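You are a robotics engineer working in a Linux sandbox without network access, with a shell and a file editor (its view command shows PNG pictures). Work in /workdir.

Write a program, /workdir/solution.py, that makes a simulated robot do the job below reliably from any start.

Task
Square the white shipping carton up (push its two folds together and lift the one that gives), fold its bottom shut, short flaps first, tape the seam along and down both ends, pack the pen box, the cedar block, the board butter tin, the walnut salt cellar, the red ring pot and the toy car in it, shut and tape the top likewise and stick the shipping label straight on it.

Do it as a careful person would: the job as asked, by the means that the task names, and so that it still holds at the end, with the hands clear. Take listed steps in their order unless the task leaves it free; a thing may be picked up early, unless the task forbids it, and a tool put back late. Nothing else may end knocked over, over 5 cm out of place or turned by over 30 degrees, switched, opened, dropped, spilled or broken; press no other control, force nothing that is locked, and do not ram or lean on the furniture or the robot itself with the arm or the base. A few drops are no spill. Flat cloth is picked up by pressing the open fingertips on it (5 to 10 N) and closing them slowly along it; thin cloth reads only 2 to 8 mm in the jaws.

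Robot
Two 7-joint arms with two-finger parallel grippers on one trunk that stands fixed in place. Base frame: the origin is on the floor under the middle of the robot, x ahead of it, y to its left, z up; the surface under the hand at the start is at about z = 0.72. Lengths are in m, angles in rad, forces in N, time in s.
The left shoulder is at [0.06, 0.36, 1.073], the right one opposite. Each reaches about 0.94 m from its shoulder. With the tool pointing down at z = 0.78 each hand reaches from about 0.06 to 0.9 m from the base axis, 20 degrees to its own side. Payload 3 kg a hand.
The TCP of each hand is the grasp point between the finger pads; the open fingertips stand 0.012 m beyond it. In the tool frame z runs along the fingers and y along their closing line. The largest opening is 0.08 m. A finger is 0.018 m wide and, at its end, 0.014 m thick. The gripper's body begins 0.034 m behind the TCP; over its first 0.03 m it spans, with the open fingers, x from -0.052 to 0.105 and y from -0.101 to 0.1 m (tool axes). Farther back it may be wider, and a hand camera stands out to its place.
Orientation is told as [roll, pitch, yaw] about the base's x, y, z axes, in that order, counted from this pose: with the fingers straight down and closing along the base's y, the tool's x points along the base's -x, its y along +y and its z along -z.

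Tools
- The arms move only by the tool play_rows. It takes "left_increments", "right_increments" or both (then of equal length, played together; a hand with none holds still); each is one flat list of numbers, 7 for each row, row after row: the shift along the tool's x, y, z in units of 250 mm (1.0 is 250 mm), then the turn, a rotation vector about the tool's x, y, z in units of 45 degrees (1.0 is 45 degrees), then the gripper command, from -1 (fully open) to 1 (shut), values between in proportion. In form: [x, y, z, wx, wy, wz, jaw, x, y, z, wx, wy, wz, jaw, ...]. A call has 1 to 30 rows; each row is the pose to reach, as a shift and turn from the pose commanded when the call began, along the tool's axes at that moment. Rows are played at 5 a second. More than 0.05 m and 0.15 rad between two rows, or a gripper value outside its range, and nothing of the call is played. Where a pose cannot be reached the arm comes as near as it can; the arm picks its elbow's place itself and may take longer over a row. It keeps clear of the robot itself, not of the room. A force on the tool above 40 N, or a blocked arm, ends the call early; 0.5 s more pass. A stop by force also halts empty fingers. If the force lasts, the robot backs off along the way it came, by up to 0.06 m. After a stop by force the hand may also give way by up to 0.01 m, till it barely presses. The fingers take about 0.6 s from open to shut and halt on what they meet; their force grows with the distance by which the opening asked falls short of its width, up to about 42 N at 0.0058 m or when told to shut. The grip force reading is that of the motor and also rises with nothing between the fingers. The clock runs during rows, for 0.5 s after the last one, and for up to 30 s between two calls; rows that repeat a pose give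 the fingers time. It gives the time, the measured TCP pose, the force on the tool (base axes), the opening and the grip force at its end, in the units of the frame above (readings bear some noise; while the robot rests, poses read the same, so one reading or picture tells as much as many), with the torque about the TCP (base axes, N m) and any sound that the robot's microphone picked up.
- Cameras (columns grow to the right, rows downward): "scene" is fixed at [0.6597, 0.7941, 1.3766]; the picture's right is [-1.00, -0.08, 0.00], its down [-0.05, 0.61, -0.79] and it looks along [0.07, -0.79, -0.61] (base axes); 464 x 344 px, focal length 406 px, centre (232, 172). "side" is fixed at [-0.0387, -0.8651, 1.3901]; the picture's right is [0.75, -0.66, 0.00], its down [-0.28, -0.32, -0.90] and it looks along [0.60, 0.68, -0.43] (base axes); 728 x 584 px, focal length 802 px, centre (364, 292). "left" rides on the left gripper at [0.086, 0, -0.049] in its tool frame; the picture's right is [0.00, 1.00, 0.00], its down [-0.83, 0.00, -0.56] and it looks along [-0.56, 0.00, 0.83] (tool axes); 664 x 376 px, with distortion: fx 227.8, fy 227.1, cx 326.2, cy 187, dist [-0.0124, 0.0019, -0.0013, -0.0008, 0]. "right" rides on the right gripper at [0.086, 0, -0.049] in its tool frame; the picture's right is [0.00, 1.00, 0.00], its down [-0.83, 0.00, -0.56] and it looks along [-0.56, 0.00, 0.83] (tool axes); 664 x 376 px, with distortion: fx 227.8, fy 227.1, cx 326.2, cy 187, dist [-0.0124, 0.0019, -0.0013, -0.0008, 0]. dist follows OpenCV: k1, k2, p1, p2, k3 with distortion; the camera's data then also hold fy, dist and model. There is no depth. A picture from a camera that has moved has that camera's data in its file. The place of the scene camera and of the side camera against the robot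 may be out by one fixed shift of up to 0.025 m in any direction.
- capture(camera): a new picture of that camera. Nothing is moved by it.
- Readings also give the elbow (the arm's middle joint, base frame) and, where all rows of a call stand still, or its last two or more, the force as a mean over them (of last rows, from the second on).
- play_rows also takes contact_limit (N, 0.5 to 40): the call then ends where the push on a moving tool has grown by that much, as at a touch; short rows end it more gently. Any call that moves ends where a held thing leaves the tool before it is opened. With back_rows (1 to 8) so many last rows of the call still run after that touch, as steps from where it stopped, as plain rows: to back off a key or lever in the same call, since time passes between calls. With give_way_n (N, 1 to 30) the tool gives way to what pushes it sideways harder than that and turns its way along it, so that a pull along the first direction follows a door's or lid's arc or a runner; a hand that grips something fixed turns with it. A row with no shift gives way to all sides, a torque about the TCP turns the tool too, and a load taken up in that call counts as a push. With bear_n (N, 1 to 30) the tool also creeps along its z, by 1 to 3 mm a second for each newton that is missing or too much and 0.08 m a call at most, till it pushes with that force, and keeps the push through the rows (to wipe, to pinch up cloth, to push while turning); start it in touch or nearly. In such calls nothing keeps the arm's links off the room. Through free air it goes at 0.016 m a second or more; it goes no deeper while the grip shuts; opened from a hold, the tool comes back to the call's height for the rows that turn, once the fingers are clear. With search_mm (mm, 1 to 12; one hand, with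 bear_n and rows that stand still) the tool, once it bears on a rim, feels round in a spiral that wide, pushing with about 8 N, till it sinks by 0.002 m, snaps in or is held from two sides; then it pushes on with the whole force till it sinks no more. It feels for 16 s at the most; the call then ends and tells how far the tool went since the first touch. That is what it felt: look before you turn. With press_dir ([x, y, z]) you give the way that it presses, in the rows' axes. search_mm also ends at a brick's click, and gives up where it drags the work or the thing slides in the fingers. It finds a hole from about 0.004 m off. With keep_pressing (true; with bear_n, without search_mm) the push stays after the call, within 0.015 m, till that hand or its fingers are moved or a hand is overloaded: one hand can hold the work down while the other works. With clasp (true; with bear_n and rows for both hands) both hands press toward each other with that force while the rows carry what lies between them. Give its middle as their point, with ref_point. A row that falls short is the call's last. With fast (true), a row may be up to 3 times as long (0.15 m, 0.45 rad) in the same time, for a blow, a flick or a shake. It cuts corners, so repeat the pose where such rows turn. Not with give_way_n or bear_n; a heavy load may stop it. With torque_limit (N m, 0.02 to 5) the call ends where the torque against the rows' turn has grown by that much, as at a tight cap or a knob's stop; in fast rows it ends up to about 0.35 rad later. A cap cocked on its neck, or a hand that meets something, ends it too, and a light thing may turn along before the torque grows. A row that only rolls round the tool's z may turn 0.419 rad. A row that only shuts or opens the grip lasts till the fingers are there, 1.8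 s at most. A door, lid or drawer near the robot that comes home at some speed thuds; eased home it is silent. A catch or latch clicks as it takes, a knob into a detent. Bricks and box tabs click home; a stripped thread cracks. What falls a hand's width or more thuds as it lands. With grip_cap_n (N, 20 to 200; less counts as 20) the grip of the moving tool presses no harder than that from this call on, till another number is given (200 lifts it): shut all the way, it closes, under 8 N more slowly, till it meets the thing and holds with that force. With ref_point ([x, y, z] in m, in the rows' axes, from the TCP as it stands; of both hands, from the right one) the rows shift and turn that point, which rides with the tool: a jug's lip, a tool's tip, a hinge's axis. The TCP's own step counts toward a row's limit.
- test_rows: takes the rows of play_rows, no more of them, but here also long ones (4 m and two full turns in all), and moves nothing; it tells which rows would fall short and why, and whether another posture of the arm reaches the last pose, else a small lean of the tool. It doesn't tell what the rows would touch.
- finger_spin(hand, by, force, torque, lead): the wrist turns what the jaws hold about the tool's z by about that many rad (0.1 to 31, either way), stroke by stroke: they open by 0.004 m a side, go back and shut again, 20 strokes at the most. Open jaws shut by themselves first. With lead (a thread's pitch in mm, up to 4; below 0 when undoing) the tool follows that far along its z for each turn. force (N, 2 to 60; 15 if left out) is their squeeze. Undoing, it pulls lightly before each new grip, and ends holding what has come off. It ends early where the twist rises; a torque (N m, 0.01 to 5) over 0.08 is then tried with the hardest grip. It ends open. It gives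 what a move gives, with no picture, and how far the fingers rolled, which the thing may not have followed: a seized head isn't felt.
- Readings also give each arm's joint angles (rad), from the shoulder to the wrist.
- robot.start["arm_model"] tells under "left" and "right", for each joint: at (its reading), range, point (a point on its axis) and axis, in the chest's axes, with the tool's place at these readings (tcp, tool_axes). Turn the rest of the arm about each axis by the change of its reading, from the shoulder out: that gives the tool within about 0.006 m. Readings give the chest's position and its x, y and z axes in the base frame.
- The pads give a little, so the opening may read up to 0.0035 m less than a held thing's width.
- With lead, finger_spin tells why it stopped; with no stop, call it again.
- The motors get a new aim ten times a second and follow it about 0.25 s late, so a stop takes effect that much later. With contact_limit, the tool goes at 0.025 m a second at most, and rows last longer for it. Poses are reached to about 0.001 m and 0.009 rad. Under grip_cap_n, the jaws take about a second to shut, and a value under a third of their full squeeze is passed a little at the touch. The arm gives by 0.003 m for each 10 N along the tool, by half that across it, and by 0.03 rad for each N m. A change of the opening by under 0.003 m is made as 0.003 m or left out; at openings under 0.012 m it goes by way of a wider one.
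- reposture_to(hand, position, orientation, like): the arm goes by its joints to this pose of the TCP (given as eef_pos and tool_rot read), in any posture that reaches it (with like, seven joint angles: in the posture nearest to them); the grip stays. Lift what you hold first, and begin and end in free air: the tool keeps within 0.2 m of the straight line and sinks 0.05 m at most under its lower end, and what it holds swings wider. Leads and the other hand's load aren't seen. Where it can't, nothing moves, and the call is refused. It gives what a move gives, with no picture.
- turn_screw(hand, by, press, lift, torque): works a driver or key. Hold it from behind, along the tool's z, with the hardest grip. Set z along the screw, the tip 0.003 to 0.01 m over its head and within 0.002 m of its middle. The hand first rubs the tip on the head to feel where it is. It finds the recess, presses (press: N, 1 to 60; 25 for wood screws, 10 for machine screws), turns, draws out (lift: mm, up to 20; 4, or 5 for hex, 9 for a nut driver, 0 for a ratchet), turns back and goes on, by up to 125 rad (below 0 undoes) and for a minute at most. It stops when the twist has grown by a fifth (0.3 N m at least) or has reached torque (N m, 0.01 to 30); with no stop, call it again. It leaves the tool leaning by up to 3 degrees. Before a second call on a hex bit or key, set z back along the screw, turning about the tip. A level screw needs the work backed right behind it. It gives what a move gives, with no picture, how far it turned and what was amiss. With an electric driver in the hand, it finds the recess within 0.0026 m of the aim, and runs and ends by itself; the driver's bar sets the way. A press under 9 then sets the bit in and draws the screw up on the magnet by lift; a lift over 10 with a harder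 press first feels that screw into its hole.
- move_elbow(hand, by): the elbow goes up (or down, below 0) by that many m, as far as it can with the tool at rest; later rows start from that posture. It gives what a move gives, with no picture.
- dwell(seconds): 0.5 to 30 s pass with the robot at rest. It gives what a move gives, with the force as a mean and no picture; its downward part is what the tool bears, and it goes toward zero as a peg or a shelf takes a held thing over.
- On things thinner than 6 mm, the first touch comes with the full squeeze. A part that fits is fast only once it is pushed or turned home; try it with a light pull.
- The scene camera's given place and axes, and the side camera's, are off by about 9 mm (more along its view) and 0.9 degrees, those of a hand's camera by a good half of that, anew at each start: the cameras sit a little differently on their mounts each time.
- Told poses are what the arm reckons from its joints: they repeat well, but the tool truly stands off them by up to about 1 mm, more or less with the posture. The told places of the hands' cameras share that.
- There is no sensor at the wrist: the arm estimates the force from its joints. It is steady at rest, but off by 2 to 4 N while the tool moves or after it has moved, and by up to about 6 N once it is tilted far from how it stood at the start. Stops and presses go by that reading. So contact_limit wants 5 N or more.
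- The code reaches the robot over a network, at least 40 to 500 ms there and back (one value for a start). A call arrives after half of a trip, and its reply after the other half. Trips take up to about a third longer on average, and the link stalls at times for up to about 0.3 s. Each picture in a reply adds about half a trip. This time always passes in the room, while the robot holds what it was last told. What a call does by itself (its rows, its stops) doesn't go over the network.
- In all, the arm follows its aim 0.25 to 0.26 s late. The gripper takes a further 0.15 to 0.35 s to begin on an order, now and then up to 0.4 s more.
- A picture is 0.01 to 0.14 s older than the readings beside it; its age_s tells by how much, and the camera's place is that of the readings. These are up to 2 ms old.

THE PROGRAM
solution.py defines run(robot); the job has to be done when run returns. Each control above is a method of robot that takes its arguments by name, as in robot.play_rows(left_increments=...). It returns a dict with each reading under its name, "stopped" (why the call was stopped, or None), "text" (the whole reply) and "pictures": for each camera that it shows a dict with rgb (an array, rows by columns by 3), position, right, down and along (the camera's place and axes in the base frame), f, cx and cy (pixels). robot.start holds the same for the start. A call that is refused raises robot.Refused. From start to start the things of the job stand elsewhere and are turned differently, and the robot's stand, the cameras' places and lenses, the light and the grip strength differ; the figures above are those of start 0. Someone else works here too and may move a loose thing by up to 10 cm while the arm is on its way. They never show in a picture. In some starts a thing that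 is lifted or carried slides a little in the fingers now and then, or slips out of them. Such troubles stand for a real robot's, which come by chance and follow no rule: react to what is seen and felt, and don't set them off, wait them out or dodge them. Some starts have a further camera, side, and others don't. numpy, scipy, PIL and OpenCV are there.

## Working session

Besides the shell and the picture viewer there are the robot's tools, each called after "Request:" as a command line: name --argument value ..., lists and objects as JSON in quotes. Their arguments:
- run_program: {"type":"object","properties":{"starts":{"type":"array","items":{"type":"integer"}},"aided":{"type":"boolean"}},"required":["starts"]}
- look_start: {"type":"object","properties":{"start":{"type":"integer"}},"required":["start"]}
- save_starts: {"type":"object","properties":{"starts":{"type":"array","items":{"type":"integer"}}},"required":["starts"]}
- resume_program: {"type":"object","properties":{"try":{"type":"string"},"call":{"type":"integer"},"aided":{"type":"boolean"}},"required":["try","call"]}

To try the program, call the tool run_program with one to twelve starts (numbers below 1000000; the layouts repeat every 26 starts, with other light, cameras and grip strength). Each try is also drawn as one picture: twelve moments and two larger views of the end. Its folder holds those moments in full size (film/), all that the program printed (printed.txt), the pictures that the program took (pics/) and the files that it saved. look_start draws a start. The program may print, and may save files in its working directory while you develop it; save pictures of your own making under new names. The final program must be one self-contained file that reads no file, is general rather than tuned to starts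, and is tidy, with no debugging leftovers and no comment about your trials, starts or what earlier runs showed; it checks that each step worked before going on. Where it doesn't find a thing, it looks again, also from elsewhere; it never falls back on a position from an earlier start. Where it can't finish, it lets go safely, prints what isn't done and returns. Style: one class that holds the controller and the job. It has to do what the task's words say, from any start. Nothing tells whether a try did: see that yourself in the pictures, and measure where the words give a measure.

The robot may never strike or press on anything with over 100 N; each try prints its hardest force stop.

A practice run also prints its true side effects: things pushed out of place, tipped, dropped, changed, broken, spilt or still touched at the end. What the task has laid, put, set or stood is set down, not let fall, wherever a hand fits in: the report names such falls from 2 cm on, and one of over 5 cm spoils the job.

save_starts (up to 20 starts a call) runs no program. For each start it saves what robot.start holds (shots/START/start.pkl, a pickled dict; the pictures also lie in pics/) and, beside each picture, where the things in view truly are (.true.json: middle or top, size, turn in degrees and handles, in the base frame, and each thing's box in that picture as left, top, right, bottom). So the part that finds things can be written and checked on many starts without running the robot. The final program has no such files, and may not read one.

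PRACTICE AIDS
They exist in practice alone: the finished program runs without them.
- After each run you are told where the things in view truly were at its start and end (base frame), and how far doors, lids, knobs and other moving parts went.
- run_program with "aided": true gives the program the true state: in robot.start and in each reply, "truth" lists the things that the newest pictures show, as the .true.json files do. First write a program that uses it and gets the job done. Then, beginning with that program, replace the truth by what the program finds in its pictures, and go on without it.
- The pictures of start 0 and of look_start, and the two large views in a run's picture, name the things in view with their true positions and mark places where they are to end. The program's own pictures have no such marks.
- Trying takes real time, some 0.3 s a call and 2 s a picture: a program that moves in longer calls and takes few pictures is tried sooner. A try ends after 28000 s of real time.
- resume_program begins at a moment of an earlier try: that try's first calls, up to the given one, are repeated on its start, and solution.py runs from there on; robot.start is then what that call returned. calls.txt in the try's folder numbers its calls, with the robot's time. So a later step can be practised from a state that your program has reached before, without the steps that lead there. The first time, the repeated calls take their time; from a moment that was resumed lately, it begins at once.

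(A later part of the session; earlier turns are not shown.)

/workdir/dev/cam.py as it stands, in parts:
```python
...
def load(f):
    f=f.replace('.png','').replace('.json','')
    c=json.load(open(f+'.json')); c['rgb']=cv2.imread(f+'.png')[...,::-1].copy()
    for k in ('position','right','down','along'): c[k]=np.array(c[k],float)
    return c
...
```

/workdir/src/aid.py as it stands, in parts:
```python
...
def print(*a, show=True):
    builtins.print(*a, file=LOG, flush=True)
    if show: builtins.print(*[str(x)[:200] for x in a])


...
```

```bash
cd /workdir && sed -n '/^== 8 /,/^== 9 /p' runs/064_start4/log.txt | cut -c1-260
```

```text
== 8 tape the bottom call=121 t=232 real=257
[122 236s] tape:1023 | r [0.52,-0.401,1.06] e[0.1,-0.6,0.2] F[-2,1,0] g0.0799 
[123 238s] straddle:916 | l [0.595,-0.066,0.994] e[-0.3,-0.0,0.1] F[0,0,2] g0.0775 
[124 243s] straddle:917 | l [0.595,-0.066,0.922] e[0.5,-0.3,5.4] F[1,-1,11] g0.0389 
[125 244s] sight:672 | r [0.7,-0.45,1.0] e[0.1,0.4,0.1] F[-1,0,0] g0.0799 
[126 245s] look:348 | r [0.7,-0.45,1.0] e[-0.3,-0.1,-0.2] F[0,-1,0] g0.0799 
   spot tape gun 0.93 [ 0.7657 -0.486   0.72  ] -9.3 None
[128 247s] home_in:683 | r [0.756,-0.485,0.93] e[0.5,-0.2,0.2] F[-1,0,-1] g0.0799 
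[129 248s] look:348 | r [0.756,-0.484,0.93] e[0.3,0.0,-0.2] F[0,0,0] g0.0799 
   spot tape gun 0.93 [ 0.765  -0.4853  0.72  ] -9.3 None
[131 251s] home_in:683 | r [0.764,-0.486,0.819] e[-0.5,-0.4,0.3] F[1,0,0] g0.0799 
[132 252s] look:348 | r [0.764,-0.486,0.819] e[-0.7,-0.4,0.3] F[1,0,0] g0.0799 
   spot tape gun 0.69 [ 0.7665 -0.4853  0.72  ] -9.3 ([0.802, -0.475, 0.749], -9.0, 0)
[134 256s] take_gun:939 | r [0.764,-0.486,0.75] e[-0.5,-0.3,0.5] F[0,0,1] g0.0601 
[135 257s] take_gun:940 | r [0.764,-0.486,0.75] e[-0.7,-0.4,0.5] F[0,0,0] g0.0271 
[136 258s] take_gun:941 | r [0.773,-0.487,0.749] e[0.1,-0.3,0.1] F[-2,1,0] g0.0271 
[137 260s] take_gun:942 | r [0.773,-0.487,0.749] e[-0.2,-0.5,0.2] F[-1,1,0] g0.0221 
[138 262s] take_gun:946 | r [0.773,-0.487,0.769] e[-0.2,-0.4,-0.1] F[0,0,-5] g0.0221 G22 roller[0.348,-0.138] give[-0.1,0.2,-0.3] 
[139 264s] take_gun:947 | r [0.773,-0.487,0.851] e[0.0,0.0,0.0] F[-1,1,0] g0.0000 G17 roller[0.3483,-0.056] give[0.0,0.0,0.0] 
   STOP 139 stopped in row 4 (right hand): the held thing left the tool; the commanded pose is now the measured one 
While trying to tape the bottom: stopped in row 4 (right hand): the held thing left the tool; the commanded pose is now the measured one
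[140 265s] step_aside:925 | l [0.595,-0.066,0.952] e[0.2,-0.3,5.4] F[0,-1,2] g0.0406 
[141 266s] step_aside:926 | l [0.615,0.032,0.982] e[0.2,-0.1,4.8] F[0,-1,-1] g0.0604 
[142 269s] park:288 | l [0.52,0.279,1.061] e[0.3,-1.4,0.7] F[0,-2,0] g0.0799 
[143 274s] return_gun:1015 | r [0.772,-0.487,0.969] e[-0.4,-0.3,0.4] F[-1,-1,0] g0.0000 G17 roller[0.348,0.062] give[-0.5,-0.7,0.2] 
[144 275s] put_down:300 | r [0.772,-0.487,0.969] e[-0.5,-0.3,0.2] F[-1,-2,0] g0.0000 G17 roller[0.348,0.062] give[-0.5,-0.3,-0.0] 
[145 276s] put_down:306 | r [0.772,-0.487,0.969] e[-0.6,-0.2,0.2] F[-1,-1,0] g0.0000 
[146 279s] let_go:313 | l [0.52,0.279,1.09] e[-0.1,-0.8,0.3] F[-1,-1,0] g0.0799 | r [0.764,-0.485,0.998] e[-0.3,0.1,0.0] F[0,0,-1] g0.0099 
[147 280s] reset:293 | l [0.52,0.279,1.09] e[-0.1,-0.8,0.3] F[-1,-1,0] g0.0799 
[149 282s] reset:293 | r [0.764,-0.486,1.05] e[0.1,-0.3,-0.3] F[0,1,-2] g0.0099 
[151 285s] rise:284 | l [0.52,0.28,1.06] e[0.2,-0.1,-0.1] F[1,-1,0] g0.0799 | r [0.52,-0.4,1.06] e[-0.0,0.2,0.3] F[-1,1,0] g0.0099 
[152 287s] find_carton:556 | l [0.574,0.077,1.125] e[-0.5,-0.3,0.1] F[0,-2,0] g0.0799 | r [0.574,-0.239,1.124] e[-0.4,0.9,-0.1] F[0,0,0] g0.0799 
[153 288s] look:348 | l [0.575,0.077,1.124] e[0.3,-0.4,-0.4] F[0,-1,0] g0.0799 | r [0.574,-0.24,1.124] e[-0.5,0.2,-0.5] F[0,0,0] g0.0799 
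   fit [ 0.6789 -0.0467] [-22.1, 89.5, 52.8, 89.5, 53.9, 87.8] 0.87
   true [ 0.679  -0.0465] -22 [52.7, 87.6, 52.7, 87.6] 
[156 292s] park:288 | l [0.52,0.28,1.06] e[-0.0,0.3,0.3] F[-1,-2,0] g0.0799 | r [0.519,-0.4,1.06] e[-0.6,-0.4,0.5] F[1,1,0] g0.0799 
[159 301s] slide_box:811 | l [0.727,0.072,0.86] e[-0.3,-0.2,0.5] F[0,-1,1] g0.0700 | r [0.63,-0.166,0.86] e[-0.4,-0.3,-0.3] F[0,0,2] g0.0700 
[160 303s] close_clasp:757 | l [0.718,0.048,0.861] e[0.7,5.7,0.8] F[0,9,1] g0.0700 | r [0.642,-0.141,0.86] e[0.9,-4.3,-0.4] F[0,-9,2] g0.0700 
[161 304s] slide_box:813 | l [0.691,0.023,0.861] e[-0.1,5.7,1.0] F[-1,7,2] g0.0703 | r [0.652,-0.178,0.86] e[2.3,-4.2,-0.2] F[1,-6,2] g0.0700 
[162 306s] slide_box:815 | l [0.695,0.048,0.86] e[0.3,0.3,0.4] F[0,-2,1] g0.0700 | r [0.646,-0.204,0.86] e[0.2,0.1,0.4] F[0,0,3] g0.0700 
[163 308s] slide_box:816 | l [0.702,0.092,1.061] e[-0.5,-0.2,1.2] F[0,-2,0] g0.0700 | r [0.637,-0.248,1.06] e[-0.3,-0.4,-0.3] F[0,0,1] g0.0700 
[164 309s] reset:293 | l [0.703,0.092,1.061] e[0.4,-0.2,0.6] F[-1,-2,0] g0.0700 
[166 313s] reset:293 | r [0.637,-0.248,1.059] e[0.1,-0.1,-0.7] F[0,0,2] g0.0700 
[168 316s] rise:284 | l [0.52,0.28,1.06] e[0.1,-0.4,-0.1] F[0,0,0] g0.0700 | r [0.52,-0.4,1.06] e[0.1,0.1,0.2] F[0,1,0] g0.0700 
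[169 319s] find_carton:556 | l [0.571,0.081,1.124] e[-0.1,0.5,-0.2] F[-1,-1,1] g0.0789 | r [0.571,-0.237,1.125] e[-0.1,0.1,0.4] F[1,0,-1] g0.0799 
[170 320s] look:348 | l [0.571,0.081,1.124] e[-0.1,0.4,-0.3] F[-1,-1,1] g0.0789 | r [0.571,-0.237,1.125] e[-0.1,0.1,0.3] F[1,0,-1] g0.0799 
   fit [ 0.6693 -0.0773] [-11.1, 90.0, 52.8, 91.3, 51.0, 85.7] 0.87
   true [ 0.6695 -0.078 ] -11 [51.9, 87.4, 51.9, 87.4] 
[173 324s] tape:1023 | r [0.52,-0.4,1.06] e[-0.0,-0.3,0.1] F[0,0,0] g0.0799 
[174 326s] straddle:916 | l [0.59,-0.062,0.994] e[-0.2,-0.3,0.2] F[-1,0,0] g0.0789 
[175 330s] straddle:917 | l [0.59,-0.062,0.922] e[-0.3,-0.5,5.0] F[-3,-1,10] g0.0406 
[176 332s] sight:672 | r [0.7,-0.45,1.0] e[0.2,-0.2,-0.4] F[-1,-1,0] g0.0799 
[177 333s] look:348 | r [0.7,-0.45,1.0] e[-0.3,-0.3,0.0] F[-1,0,-1] g0.0799 
   spot tape gun 0.94 [ 0.7628 -0.5191  0.72  ] -1.5 None
[179 335s] home_in:683 | r [0.753,-0.519,0.931] e[-0.1,-0.6,0.9] F[-2,1,0] g0.0799 
[180 336s] look:348 | r [0.752,-0.519,0.93] e[-0.4,-0.6,0.4] F[-1,0,0] g0.0799 
   spot tape gun 0.94 [ 0.7628 -0.5183  0.72  ] -2.2 None
[182 339s] home_in:683 | r [0.763,-0.519,0.82] e[-0.0,-0.4,1.1] F[1,-1,0] g0.0799 
[183 340s] look:348 | r [0.762,-0.518,0.819] e[-0.5,-0.3,0.1] F[1,0,0] g0.0799 
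   spot tape gun 0.69 [ 0.7628 -0.5176  0.72  ] -2.2 ([0.797, -0.503, 0.749], -2.0, 0)
[185 344s] take_gun:939 | r [0.763,-0.518,0.749] e[-0.0,0.0,0.1] F[0,-1,0] g0.0601 
[186 345s] take_gun:940 | r [0.763,-0.518,0.749] e[-0.1,0.1,0.2] F[0,-1,0] g0.0271 
[187 347s] take_gun:941 | r [0.77,-0.519,0.749] e[-0.7,-0.1,-0.1] F[-1,1,2] g0.0271 
[188 348s] take_gun:942 | r [0.77,-0.519,0.749] e[-0.9,-0.2,0.0] F[-1,0,1] g0.0221 
[189 350s] take_gun:946 | r [0.77,-0.519,0.769] e[-0.7,-0.3,-0.1] F[0,1,-6] g0.0221 G22 roller[0.3587,-0.138] give[-0.7,-0.3,0.0] 
[190 353s] take_gun:947 | r [0.771,-0.519,0.998] e[-0.1,-0.0,-0.5] F[0,1,-5] g0.0221 G22 roller[0.3587,0.092] give[-0.1,-0.1,-1.1] 
[192 361s] tape_far_end:971 | r [0.861,-0.115,1.029] e[-0.0,0.2,0.6] F[2,1,-2] g0.0221 G22 roller[0.147,-0.046] give[0.2,0.7,0.5] 
[193 362s] press_roller:962 | r [0.846,-0.112,1.029] e[1.2,-0.5,0.8] F[3,-1,-2] g0.0221 G22 roller[0.131,-0.046] give[4.2,-0.2,-0.1] 
[194 363s] press_roller:962 | r [0.843,-0.112,1.029] e[1.1,-0.9,0.6] F[4,0,-2] g0.0221 G22 roller[0.128,-0.046] give[5.0,-0.4,-0.5] rip
[195 364s] press_roller:962 | r [0.841,-0.112,1.029] e[1.7,-0.7,0.6] F[5,0,-3] g0.0224 G22 roller[0.125,-0.046] give[6.0,-0.4,-0.6] 
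[196 365s] press_roller:962 | r [0.838,-0.111,1.03] e[1.7,-1.0,1.2] F[6,0,-2] g0.0224 G21 roller[0.122,-0.046] give[7.0,-0.5,-0.3] 
[197 366s] press_roller:962 | r [0.835,-0.111,1.029] e[2.2,-1.4,0.7] F[7,1,-2] g0.0228 G22 roller[0.119,-0.046] give[7.9,-1.0,-0.9] 
[198 369s] tape_far_end:973 | r [0.831,-0.11,1.069] e[2.1,-1.2,0.5] F[4,0,-3] g0.0231 G22 roller[0.115,-0.006] give[6.7,-1.0,-0.8] rip, rip
[199 374s] tape_far_end:974 | r [0.781,-0.099,1.104] e[-0.1,-0.1,-0.3] F[1,1,-3] g0.0221 G22 roller[0.111,0.023] give[-0.2,-0.8,-0.3] 
[200 375s] press_roller:962 | r [0.781,-0.099,1.097] e[0.1,0.2,-0.3] F[1,0,-2] g0.0221 G22 roller[0.11,0.0165] give[-0.2,-0.1,-0.3] 
[201 376s] press_roller:962 | r [0.78,-0.099,1.097] e[0.0,0.1,2.3] F[0,-1,5] g0.0221 G22 roller[0.11,0.0135] give[0.1,-0.0,2.3] rip
[202 377s] press_roller:962 | r [0.78,-0.099,1.097] e[-0.5,-0.2,5.3] F[1,-1,11] g0.0221 G22 roller[0.11,0.0105] give[0.0,-0.1,5.3] 
[203 380s] tape_seam:980 | r [0.722,-0.088,1.097] e[0.6,-0.7,4.0] F[3,0,10] g0.0221 G22 roller[0.05,0.0098] give[2.5,-0.2,4.0] rip, rip
[204 382s] step_aside:925 | l [0.591,-0.061,0.947] e[-0.1,0.6,-0.0] F[0,-1,0] g0.0416 
[205 383s] step_aside:926 | l [0.609,0.037,0.977] e[-1.0,0.5,0.1] F[-1,-1,1] g0.0597 
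[206 386s] tape_seam:983 | l [0.682,-0.01,0.937] e[-0.5,0.1,0.3] F[0,-2,1] g0.0597 
[207 388s] tape_seam:984 | l [0.682,-0.01,0.923] e[-0.7,0.2,6.4] F[-6,-1,15] g0.0594 
[208 394s] tape_seam:985 | r [0.533,-0.051,1.094] e[0.5,-0.4,3.2] F[1,0,8] g0.0221 G22 roller[-0.112,0.0098] give[3.0,-0.4,3.6] rip, rip, rip, rip
[210 406s] tape_close_end:989 | r [0.37,-0.018,0.973] e[0.0,0.1,0.4] F[1,2,-2] g0.0221 G22 roller[-0.145,-0.009] give[-0.3,-0.2,-0.2] 
[211 408s] tape_close_end:991 | l [0.714,-0.026,0.93] e[-0.6,0.5,-0.4] F[-1,-2,0] g0.0597 
[212 410s] tape_close_end:992 | l [0.715,-0.026,0.922] e[0.2,0.9,6.2] F[-5,0,10] g0.0597 
[213 411s] press_roller:962 | r [0.379,-0.02,0.973] e[-0.3,0.2,0.3] F[0,1,-2] g0.0221 G22 roller[-0.136,-0.009] give[-0.3,-0.1,0.3] 
[214 412s] press_roller:962 | r [0.38,-0.021,0.972] e[-1.0,-0.2,-0.2] F[-2,2,-3] g0.0221 G22 roller[-0.134,-0.009] give[-1.2,-0.1,-0.6] rip
[215 412s] press_roller:962 | r [0.381,-0.02,0.972] e[-1.8,0.4,-0.5] F[-4,0,-2] g0.0221 G22 roller[-0.132,-0.009] give[-2.4,0.5,-1.7] 
[216 413s] press_roller:962 | r [0.383,-0.021,0.972] e[-2.0,0.3,-0.4] F[-5,0,-2] g0.0221 G22 roller[-0.13,-0.009] give[-2.8,0.8,-2.1] 
[217 414s] press_roller:962 | r [0.384,-0.021,0.971] e[-2.7,0.3,-1.0] F[-7,2,-2] g0.0221 G22 roller[-0.128,-0.009] give[-3.7,0.7,-3.0] 
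[218 417s] tape_close_end:994 | r [0.386,-0.022,0.934] e[-2.2,-0.3,-0.9] F[-6,1,-1] g0.0224 G23 roller[-0.127,-0.046] give[-3.1,0.2,-2.8] rip, rip
[219 422s] tape_close_end:998 | r [0.439,-0.032,0.998] e[0.2,-0.1,-0.1] F[0,1,-4] g0.0231 G22 roller[-0.1235,-0.046] give[1.2,-0.5,0.6] 
[220 423s] tape_close_end:998 | r [0.45,-0.034,1.006] e[0.2,-0.1,0.3] F[-1,1,-3] g0.0231 G22 roller[-0.1229,-0.046] give[0.7,-0.1,0.7] 
[221 425s] tape_close_end:998 | r [0.46,-0.036,1.012] e[-0.5,0.3,0.2] F[-3,1,-3] g0.0231 G22 roller[-0.1223,-0.046] give[-1.0,0.1,-0.1] snap
[222 427s] return_gun:1010 | r [0.413,-0.028,1.012] e[-0.2,-0.8,0.0] F[-1,0,-2] g0.0231 G22 roller[-0.17,-0.046] give[-0.2,-1.3,0.0] 
[223 428s] step_aside:925 | l [0.715,-0.026,0.946] e[-0.1,0.6,0.3] F[-1,-1,0] g0.0597 
[224 430s] step_aside:926 | l [0.733,0.071,0.976] e[-0.6,-0.3,0.4] F[-1,-2,0] g0.0597 
[225 433s] park:288 | l [0.52,0.281,1.06] e[-0.1,0.7,0.1] F[0,-1,0] g0.0799 
[227 441s] return_gun:1015 | r [0.773,-0.486,0.969] e[0.1,0.1,0.3] F[0,0,-3] g0.0221 G22 roller[0.3545,0.062] give[0.2,0.7,0.4] 
[228 442s] put_down:300 | r [0.773,-0.487,0.969] e[0.2,-0.1,-0.2] F[-1,0,-4] g0.0221 G22 roller[0.3545,0.062] give[0.3,0.5,-0.2] 
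[229 445s] put_down:302 | r [0.773,-0.487,0.774] e[-0.0,-0.4,-0.1] F[-1,0,-4] g0.0221 G22 roller[0.3545,-0.133] give[0.1,0.2,0.2] 
[230 447s] put_down:303 | r [0.773,-0.486,0.75] e[0.4,0.4,1.5] F[0,1,-1] g0.0221 G22 roller[0.3545,-0.158] give[0.5,0.7,4.0] 
[231 448s] put_down:304 | r [0.773,-0.487,0.749] e[0.3,-0.2,-0.1] F[-1,1,1] g0.0459 G0 roller[0.3545,-0.158] give[0.4,-0.1,-0.2] 
[232 450s] put_down:306 | r [0.773,-0.487,0.799] e[0.1,-0.1,-0.4] F[-1,0,-1] g0.0459 
[233 451s] reset:293 | l [0.52,0.28,1.06] e[0.2,0.5,0.3] F[0,-1,0] g0.0799 
[235 454s] reset:293 | r [0.773,-0.487,1.049] e[-0.0,-0.3,-0.6] F[-1,0,1] g0.0459 
[237 457s] rise:284 | l [0.52,0.28,1.06] e[-0.2,0.2,-0.3] F[-2,-1,0] g0.0799 | r [0.52,-0.4,1.06] e[0.3,-0.5,0.2] F[0,0,-1] g0.0459 
[238 459s] find_carton:556 | l [0.57,0.082,1.124] e[-0.0,0.1,-0.3] F[0,0,0] g0.0799 | r [0.57,-0.236,1.124] e[0.3,0.0,-0.0] F[0,0,0] g0.0799 
[239 460s] look:348 | l [0.57,0.081,1.124] e[-0.0,0.0,-0.1] F[0,0,0] g0.0799 | r [0.57,-0.236,1.124] e[0.3,-0.4,-0.0] F[0,1,0] g0.0799 
   fit [ 0.6715 -0.0772] [-10.8] 0.66
   true [ 0.672  -0.0775] -11 [90.2, 90.0, 90.2, 90.0] 
[242 463s] is_taped:1037 | l [0.52,0.281,1.06] e[-0.3,0.6,0.2] F[-1,0,-1] g0.0799 | r [0.812,-0.147,0.975] e[0.0,0.2,-0.1] F[0,-1,0] g0.0799 
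[243 464s] look:348 | r [0.812,-0.147,0.975] e[0.0,0.2,0.1] F[-1,-1,0] g0.0799 
[245 468s] is_taped:1040 | r [0.52,-0.401,1.06] e[-0.1,-0.6,0.0] F[-1,0,0] g0.0799 
   tape left 1.0 1.0 1.0 1.0 1.0 1.0 1.0 1.0 1.0 1.0 1.0 1.0
   tape right 1.0 1.0 1.0 1.0 1.0 1.0 1.0 1.0 1.0 1.0 1.0 1.0
   tape right 1.0 1.0 1.0
   tape left 1.0 1.0 1.0
   tape right 0.8 0.4 0.0
-- 8 tape the bottom: 3 tries, call 245
== 9 turn the box over call=245 t=468 real=579
```

View /workdir/runs/064_start4/film.png

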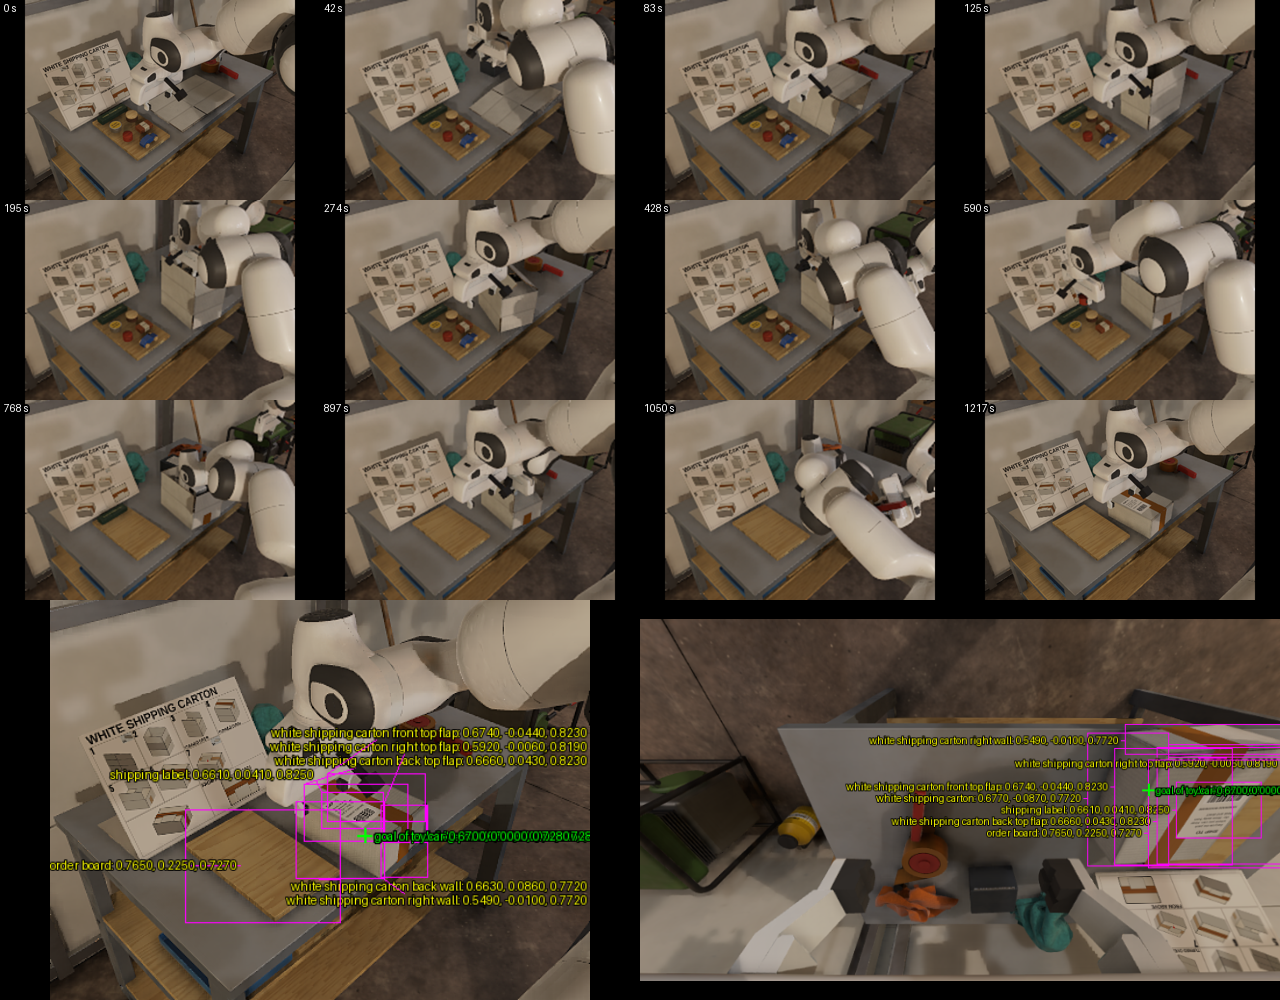

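```bash
cd /workdir && sed -n '/^== 13 /,/^== 14 /p' runs/064_start0/log.txt | cut -c1-300; grep -h "^==" runs/064_start7/log.txt
```

```text
== 13 pack the walnut salt cellar call=304 t=575 real=727
[305 579s] pack:1155 | r [0.52,-0.4,1.06] e[0.1,-0.1,0.4] F[1,0,1] g0.0794 
[306 581s] sight:672 | l [0.72,0.22,0.98] e[-0.4,0.4,-0.1] F[-1,0,1] g0.0801 
[307 582s] look:348 | l [0.72,0.221,0.98] e[-0.4,0.5,-0.3] F[-2,0,1] g0.0801 
   spot walnut salt cellar 0.88 [0.8038 0.1795 0.735 ] -90.0 ([0.805, 0.179, 0.753], -90.0, 0)
[309 586s] home_in:683 | l [0.804,0.184,0.826] e[0.5,0.2,0.5] F[-1,0,2] g0.0801 
[310 586s] look:348 | l [0.804,0.184,0.825] e[-0.1,0.3,0.2] F[0,-1,1] g0.0801 
   spot walnut salt cellar 0.96 [0.8045 0.1795 0.735 ] -90.0 ([0.805, 0.179, 0.753], -90.0, 0)
[312 588s] pick:1092 | l [0.805,0.184,0.8] e[0.4,0.3,0.0] F[-1,-1,1] g0.0801 
[313 589s] pick:1093 | l [0.805,0.184,0.8] e[0.3,0.2,0.0] F[-1,-1,1] g0.0711 
[314 591s] pick:1094 | l [0.804,0.183,0.765] e[0.0,-0.2,0.0] F[-1,-1,0] g0.0711 
[315 593s] pick:1095 | l [0.804,0.183,0.765] e[0.1,-0.3,0.2] F[-1,0,0] g0.0536 
[316 594s] pick:1099 | l [0.804,0.184,0.785] e[-0.0,0.2,0.0] F[-1,0,-1] g0.0536 
[317 596s] pick:1100 | l [0.804,0.183,0.886] e[0.0,0.0,0.0] F[0,-1,0] g0.0374 
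   STOP 317 stopped in row 4 (left hand): the held thing left the tool; the commanded pose is now the measured one 
While trying to pack the walnut salt cellar: stopped in row 4 (left hand): the held thing left the tool; the commanded pose is now the measured one
[318 597s] put_down:300 | l [0.804,0.184,0.886] e[-0.2,0.3,0.0] F[-1,-1,0] g0.0210 
[319 600s] put_down:302 | l [0.804,0.183,0.791] e[0.0,-0.2,0.6] F[1,-1,1] g0.0000 
[320 601s] put_down:303 | l [0.805,0.183,0.784] e[0.0,0.0,0.0] F[0,0,2] g0.0000 
   STOP 320 stopped in row 5 (left hand): the force on the tool changed by as much as was asked; the commanded pose now lies on the row's line, as far along as th 
[321 603s] put_down:304 | l [0.805,0.184,0.784] e[-0.6,0.8,0.2] F[-1,0,0] g0.0241 
[322 604s] put_down:306 | l [0.804,0.184,0.814] e[-0.9,1.0,-0.5] F[0,-1,0] g0.0241 
[323 606s] let_go:313 | l [0.804,0.184,0.845] e[-1.0,1.0,0.2] F[-1,-2,1] g0.0339 | r [0.52,-0.4,1.091] e[0.4,-0.2,0.7] F[0,-1,-1] g0.0794 
[324 608s] reset:293 | l [0.805,0.184,1.05] e[-0.2,0.8,0.2] F[0,-1,1] g0.0339 
[326 612s] reset:293 | r [0.52,-0.4,1.09] e[0.5,-0.3,0.5] F[1,0,1] g0.0794 
[328 614s] rise:284 | l [0.52,0.28,1.06] e[0.3,0.5,0.0] F[-1,-2,0] g0.0339 | r [0.52,-0.4,1.06] e[0.2,0.1,0.0] F[1,-1,1] g0.0794 
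[329 616s] find_carton:556 | l [0.573,0.08,1.042] e[0.3,-0.5,0.2] F[-1,-2,0] g0.0801 | r [0.573,-0.237,1.041] e[0.2,0.3,-0.2] F[1,-1,0] g0.0794 
[330 616s] look:348 | l [0.573,0.08,1.042] e[0.2,0.0,0.3] F[-1,-1,0] g0.0801 | r [0.573,-0.237,1.041] e[0.1,0.0,-0.1] F[1,-1,0] g0.0794 
   fit [ 0.6722 -0.0781] [-10.9, 90.1, 0.3, -0.8, 1.3, 0.0] 0.87
   true [ 0.6725 -0.0785] -11 [0.7, -1.1, 0.2, -0.0] tin [0.086,0.032,0.02] y-89.0 t0; pot [-0.09,-0.031,0.025] y-96.0 t0; car [-0.09,0.034,0.024] y-112.0 t0
[333 620s] pack:1155 | r [0.52,-0.4,1.06] e[-0.3,-0.3,0.0] F[0,0,2] g0.0794 
[334 622s] sight:672 | l [0.72,0.22,0.98] e[-0.2,-0.2,0.1] F[0,-1,2] g0.0801 
[335 623s] look:348 | l [0.72,0.22,0.98] e[-0.3,-0.2,0.1] F[-1,0,1] g0.0801 
   spot walnut salt cellar 0.89 [0.806  0.1802 0.735 ] -50.0 ([0.807, 0.18, 0.753], -91.0, 0)
[337 626s] home_in:683 | l [0.803,0.184,0.824] e[-0.6,0.1,-0.5] F[0,-1,0] g0.0801 
[338 627s] look:348 | l [0.803,0.184,0.825] e[-0.5,0.2,-0.2] F[1,-1,1] g0.0801 
   spot walnut salt cellar 0.96 [0.806  0.1802 0.735 ] -50.0 ([0.807, 0.18, 0.753], -91.0, 0)
[340 628s] pick:1092 | l [0.803,0.183,0.8] e[-0.1,0.0,-0.1] F[0,0,0] g0.0801 
[341 630s] pick:1093 | l [0.803,0.183,0.8] e[-0.3,0.1,-0.1] F[0,0,0] g0.0711 
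[342 632s] pick:1094 | l [0.803,0.184,0.765] e[-0.2,0.2,0.0] F[-2,0,1] g0.0711 
[343 634s] pick:1095 | l [0.803,0.184,0.765] e[-0.1,0.3,0.0] F[-2,0,1] g0.0536 
[344 635s] pick:1099 | l [0.803,0.184,0.785] e[-0.3,0.5,0.2] F[-2,-2,0] g0.0536 
[345 637s] pick:1100 | l [0.803,0.183,0.952] e[-0.0,-0.1,-0.7] F[-1,-1,-1] g0.0536 
[346 640s] set_down:1111 | l [0.667,-0.105,0.933] e[-0.1,-0.4,0.1] F[-2,-1,2] g0.0536 
[347 647s] set_down:1112 | l [0.685,-0.108,0.772] e[-0.7,0.0,-0.4] F[-1,0,0] g0.0536 
[348 648s] set_down:1113 | l [0.686,-0.108,0.757] e[0.1,0.4,-0.1] F[-1,0,0] g0.0536 
[349 649s] set_down:1114 | l [0.686,-0.108,0.757] e[0.2,0.4,-0.0] F[-1,0,0] g0.0536 
[350 651s] set_down:1118 | l [0.686,-0.108,0.758] e[0.2,0.4,0.1] F[-1,0,1] g0.0633 
[351 652s] set_down:1121 | l [0.681,-0.107,0.785] e[-0.1,0.3,0.3] F[-1,-2,1] g0.0714 
[352 655s] push_aside:1128 | l [0.638,-0.098,0.785] e[-0.1,0.4,-0.4] F[-1,-3,0] g0.0353 
[353 656s] push_aside:1129 | l [0.638,-0.098,0.786] e[-0.1,0.3,0.0] F[-1,-1,1] g0.0154 
[354 657s] push_aside:1130 | l [0.638,-0.098,0.769] e[0.2,0.6,-0.5] F[-2,0,1] g0.0000 
[355 660s] push_aside:1131 | l [0.681,-0.107,0.759] e[-0.3,0.4,-0.5] F[-2,0,0] g0.0000 
[356 662s] push_aside:1132 | l [0.681,-0.107,0.759] e[-0.2,0.3,-0.1] F[-2,0,0] g0.0570 
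[357 664s] push_aside:1133 | l [0.667,-0.104,0.764] e[0.2,0.3,0.3] F[-1,-2,1] g0.0409 
[358 666s] pack:1167 | l [0.666,-0.104,0.977] e[-0.7,0.3,-0.3] F[-1,-1,-1] g0.0098 
[359 667s] rise:284 | l [0.668,-0.104,1.05] e[0.3,0.6,-0.2] F[1,0,-1] g0.0098 | r [0.52,-0.4,1.06] e[0.0,0.0,-0.2] F[0,0,0] g0.0794 
[360 670s] find_carton:556 | l [0.573,0.081,1.041] e[0.2,0.7,0.0] F[-1,-1,-1] g0.0798 | r [0.573,-0.237,1.041] e[0.2,-0.1,-0.6] F[1,-1,1] g0.0794 
[361 670s] look:348 | l [0.574,0.081,1.041] e[0.4,0.4,0.0] F[0,-2,0] g0.0798 | r [0.573,-0.237,1.041] e[0.1,-0.1,-0.2] F[1,-1,1] g0.0794 
   fit [ 0.6719 -0.0782] [-10.9, 90.1, 0.4, -0.7, 0.6, 0.2] 0.85
   true [ 0.6725 -0.0785] -11 [0.7, -1.1, 0.2, -0.0] tin [0.086,0.032,0.02] y-89.0 t0; cellar [0.085,-0.033,0.026] y-146.0 t0; pot [-0.09,-0.031,0.025] y-96.0 t0; car [-0.09,0.034,0.024] y-112.0 t0
-- 13 pack the walnut salt cellar: 2 tries, call 363
== 14 pack the cedar block call=363 t=670 real=832
== 0 push the carton's folds together call=0 t=0 real=0
== 1 square the carton up call=33 t=45 real=62
== 2 stand it on end call=49 t=83 real=105
== 3 fold the bottom's first short flap call=67 t=117 real=142
== 4 fold the bottom's other short flap call=78 t=139 real=166
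== 5 set the box right for taping call=89 t=162 real=189
== 6 fold the bottom's first long flap call=100 t=187 real=219
== 7 fold the bottom's other long flap call=112 t=210 real=248
== 8 tape the bottom call=121 t=226 real=267
== 9 turn the box over call=192 t=367 real=488
== 10 pack the toy car call=212 t=409 real=540
== 11 pack the red ring pot call=243 t=464 real=603
== 12 pack the board butter tin call=274 t=517 real=665
== 13 pack the walnut salt cellar call=305 t=573 real=726
== 14 pack the cedar block call=336 t=627 real=794
== 15 pack the pen box call=367 t=680 real=852
== 16 fold the top's first short flap call=403 t=743 real=927
== 17 fold the top's other short flap call=414 t=767 real=957
== 5 set the box right for taping call=425 t=789 real=984
== 19 fold the top's first long flap call=425 t=789 real=984
== 20 fold the top's other long flap call=437 t=812 real=1013
== 21 tape the top call=446 t=829 real=1032
== 22 stick the label on call=514 t=966 real=1265
== end call=576 t=1086 real=1434
```

```bash
cd /workdir && for s in 0 4 7; do echo "--- $s"; grep -E "STOP|HEARD|   fit|   spot" runs/064_start$s/log.txt | grep -E "STOP|HEARD" | cut -c1-200; grep "   fit" runs/064_start$s/log.txt | awk '{printf "%s ", $NF}'; echo; grep "   spot" runs/064_start$s/log.txt | sed -E 's/.* ([01]\.[0-9]+) \[.*/\1/' | head -0; done; cat runs/064_start4/printed.txt | head -30
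```

```text
--- 0
   STOP 317 stopped in row 4 (left hand): the held thing left the tool; the commanded pose is now the measured one 
   STOP 320 stopped in row 5 (left hand): the force on the tool changed by as much as was asked; the commanded pose now lies on the row's line, as far along as th 
1.0 0.97 0.93 0.88 0.84 0.89 0.85 0.85 0.78 0.58 0.89 0.85 0.86 0.9 0.87 0.85 0.83 0.84 0.86 0.81 0.81 0.82 0.63 0.19 0.62 0.19 0.69 0.92 
--- 4
   STOP 139 stopped in row 4 (right hand): the held thing left the tool; the commanded pose is now the measured one 
0.97 0.96 0.91 0.86 0.9 0.9 0.89 0.81 0.8 0.87 0.87 0.66 0.85 0.83 0.85 0.86 0.86 0.87 0.83 0.83 0.81 0.83 0.87 0.68 0.32 0.64 0.25 0.76 1.0 
--- 7
   STOP 290 stopped in row 1 (left hand): the force on the tool changed by as much as was asked; the commanded pose now lies on the row's line, as far along as th 
0.97 0.97 0.89 0.86 0.83 0.82 0.82 0.8 0.8 0.62 0.9 0.92 0.9 0.89 0.89 0.87 0.86 0.86 0.83 0.85 0.82 0.63 0.31 0.61 0.25 0.74 0.97 
While trying to tape the bottom: stopped in row 4 (right hand): the held thing left the tool; the commanded pose is now the measured one
-- 8 tape the bottom: 3 tries, call 245
-- 22 stick the label on: 2 tries, call 629
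The job is done.
== end call=630 t=1217 real=1500
```

```bash
cd /workdir && cat dev/kin.py | head -70; python3 - <<'E'
import json,glob
for s in range(11):
    d={}
    for f in glob.glob(f'shots/{s}/**/*.true.json',recursive=True):
        j=json.load(open(f))
        for t in (j if isinstance(j,list) else j.get('things',j.get('truth'))): d[t['name']]=t
    print(s,[(n.split()[-1],d[n]['centre'][:2],d[n]['yaw']) for n in ('order board','pen box','board butter tin','toy car') if n in d])
for n in ('order board','pen box','cedar block','toy car'): print(d[n])
E
```

```text
import pickle, numpy as np, math
from scipy.spatial.transform import Rotation as Rot
from base import *
S=pickle.load(open('/workdir/shots/9/start.pkl','rb'))
AM=S['arm_model']; CH=np.array([0,0,1.073])
def rod(a,t):
    K=np.array([[0,-a[2],a[1]],[a[2],0,-a[0]],[-a[1],a[0],0]])
    return np.eye(3)+math.sin(t)*K+(1-math.cos(t))*K@K
class Arm:
    def __init__(s,h):
        m=AM[h]; s.h=h
        s.at=np.array(m['at']); s.lo,s.hi=np.array(m['range']).T
        s.pt=np.array(m['point'])+CH; s.ax=np.array([unit(a) for a in m['axis']])
        s.T0=frame(np.array(m['tcp'])+CH,Rot.from_matrix(np.array(m['tool_axes']).T).as_matrix())
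    def fk(s,q,full=False):
        R=np.eye(3); p=np.zeros(3); P=[];A=[]
        for i in range(7):
            P.append(R@s.pt[i]+p); A.append(R@s.ax[i])
            Ri=rod(s.ax[i],q[i]-s.at[i]); p=p+R@(s.pt[i]-Ri@s.pt[i]); R=R@Ri
        T=frame(p,R)@s.T0
        return (T,np.array(P),np.array(A)) if full else T
    def ik(s,T,q=None,it=150,margin=0.03):
        q=np.array(s.at if q is None else q,float)
        for k in range(it):
            F,P,A=s.fk(q,True)
            e=np.r_[T[:3,3]-F[:3,3],0.3*Rot.from_matrix(T[:3,:3]@F[:3,:3].T).as_rotvec()]
            if np.linalg.norm(e)<3e-4 and k>8: break
            J=np.vstack([np.cross(A,F[:3,3]-P).T,0.3*A.T])
            Ji=J.T@np.linalg.inv(J@J.T+1e-3*np.eye(6)*min(1,np.linalg.norm(e)*10+0.01))
            mid=(s.lo+s.hi)/2; u=(q-mid)/((s.hi-s.lo)/2)
            d=Ji@e+(np.eye(7)-Ji@J)@(-0.15*u**5)*(k<it*0.6)
            d*=min(1,0.25/np.abs(d).max())
            q=np.clip(q+d,s.lo+margin,s.hi-margin)
        F=s.fk(q); return q,apart(F,T)
    def best(s,T,n=12,seed=0):
        r=np.random.default_rng(seed); out=[]
        for k in range(n):
            q,(d,a)=s.ik(T,s.at if k==0 else np.clip(s.at+r.normal(0,0.9,7),s.lo,s.hi))
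            if d<0.002 and a<0.02: out.append((min((q-s.lo).min(),(s.hi-q).min()),q))
        return sorted(out,key=lambda x:np.linalg.norm(x[1]-s.at))
    def track(s,Ts,q=None):
        q=np.array(s.at if q is None else q); A=s.fk(q); res=[]
        for T in Ts:
            d,a=apart(A,T); n=max(1,math.ceil(max(d/0.05,a/0.2))); worst=0
            for i in range(n):
                q,(d,a)=s.ik(blend(A,T,(i+1)/n),q,it=40); worst=max(worst,d+0.1*a)
            res.append((q.copy(),worst)); A=T
        return res
L,R_=Arm('left'),Arm('right'); ARM={'left':L,'right':R_}
if __name__=='__main__':
    print(R_.fk([-0.147, 0.74, -0.12, 1.344, 0.035, 1.255, -0.262]).round(3))
    head=np.array([0.62+0.032,-0.25+0.176,0.95])
    for T in [cam_pose(head+[-0.015,0.02,0.13],head+[-0.01,0,0],-Y),cam_pose(head+[-0.015,0.08,0.10],head+[-0.01,0,0],Y),cam_pose(head+[-0.015,0.08,0.10],head+[-0.01,0,0],-Y)]:
        print(T.round(2), L.track([T]))
0 [('board', [0.765, 0.225], -90.0), ('box', [0.887, 0.225], -89.0), ('tin', [0.805, 0.273], -90.0), ('car', [0.645, 0.225], -86.0)]
1 [('board', [0.803, 0.226], -90.0), ('box', [0.925, 0.225], -89.0), ('tin', [0.843, 0.273], -90.0), ('car', [0.683, 0.227], -86.0)]
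2 [('box', [0.887, 0.225], -89.0), ('tin', [0.805, 0.273], -90.0), ('car', [0.645, 0.225], -86.0)]
3 [('box', [0.908, 0.206], -97.0), ('tin', [0.833, 0.265], -98.0), ('car', [0.668, 0.239], -94.0)]
4 [('box', [0.887, 0.225], -89.0), ('tin', [0.805, 0.273], -90.0), ('car', [0.645, 0.225], -86.0)]
5 [('board', [0.807, 0.225], -94.0), ('box', [0.929, 0.218], -93.0), ('tin', [0.85, 0.271], -94.0), ('car', [0.687, 0.233], -90.0)]
6 [('board', [0.739, 0.222], -95.0), ('box', [0.86, 0.211], -94.0), ('tin', [0.783, 0.266], -95.0), ('car', [0.619, 0.234], -91.0)]
7 [('box', [0.887, 0.225], -89.0), ('tin', [0.805, 0.273], -90.0), ('car', [0.645, 0.225], -86.0)]
8 [('box', [0.924, 0.21], -97.0), ('tin', [0.849, 0.27], -98.0), ('car', [0.684, 0.246], -94.0)]
9 [('board', [0.765, 0.225], -90.0), ('box', [0.887, 0.225], -89.0), ('tin', [0.805, 0.273], -90.0), ('car', [0.645, 0.225], -86.0)]
10 [('box', [0.887, 0.225], -89.0), ('tin', [0.805, 0.273], -90.0), ('car', [0.645, 0.225], -86.0)]Traceback (most recent call last):
  File "<stdin>", line 8, in <module>
KeyError: 'order board'
```

```bash
cd /workdir && python3 - <<'E'
import pickle,glob,cv2,numpy as np
fs=sorted(glob.glob('runs/064_start7/view_2[12]*_left.pkl'))
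print(fs)
ims=[pickle.load(open(f,'rb'))['view'].rgb for f in fs[:2]]
im=cv2.imread('start0/pics/000_scene.png')[:,:,::-1]
im=cv2.resize(im,(664,492))
top=np.hstack(ims); 
cv2.imwrite('v/m.png',np.vstack([top,np.hstack([im,np.zeros_like(im)])])[:,:,::-1])
E
```

```text
['runs/064_start7/view_211_left.pkl', 'runs/064_start7/view_216_left.pkl', 'runs/064_start7/view_219_left.pkl']
```

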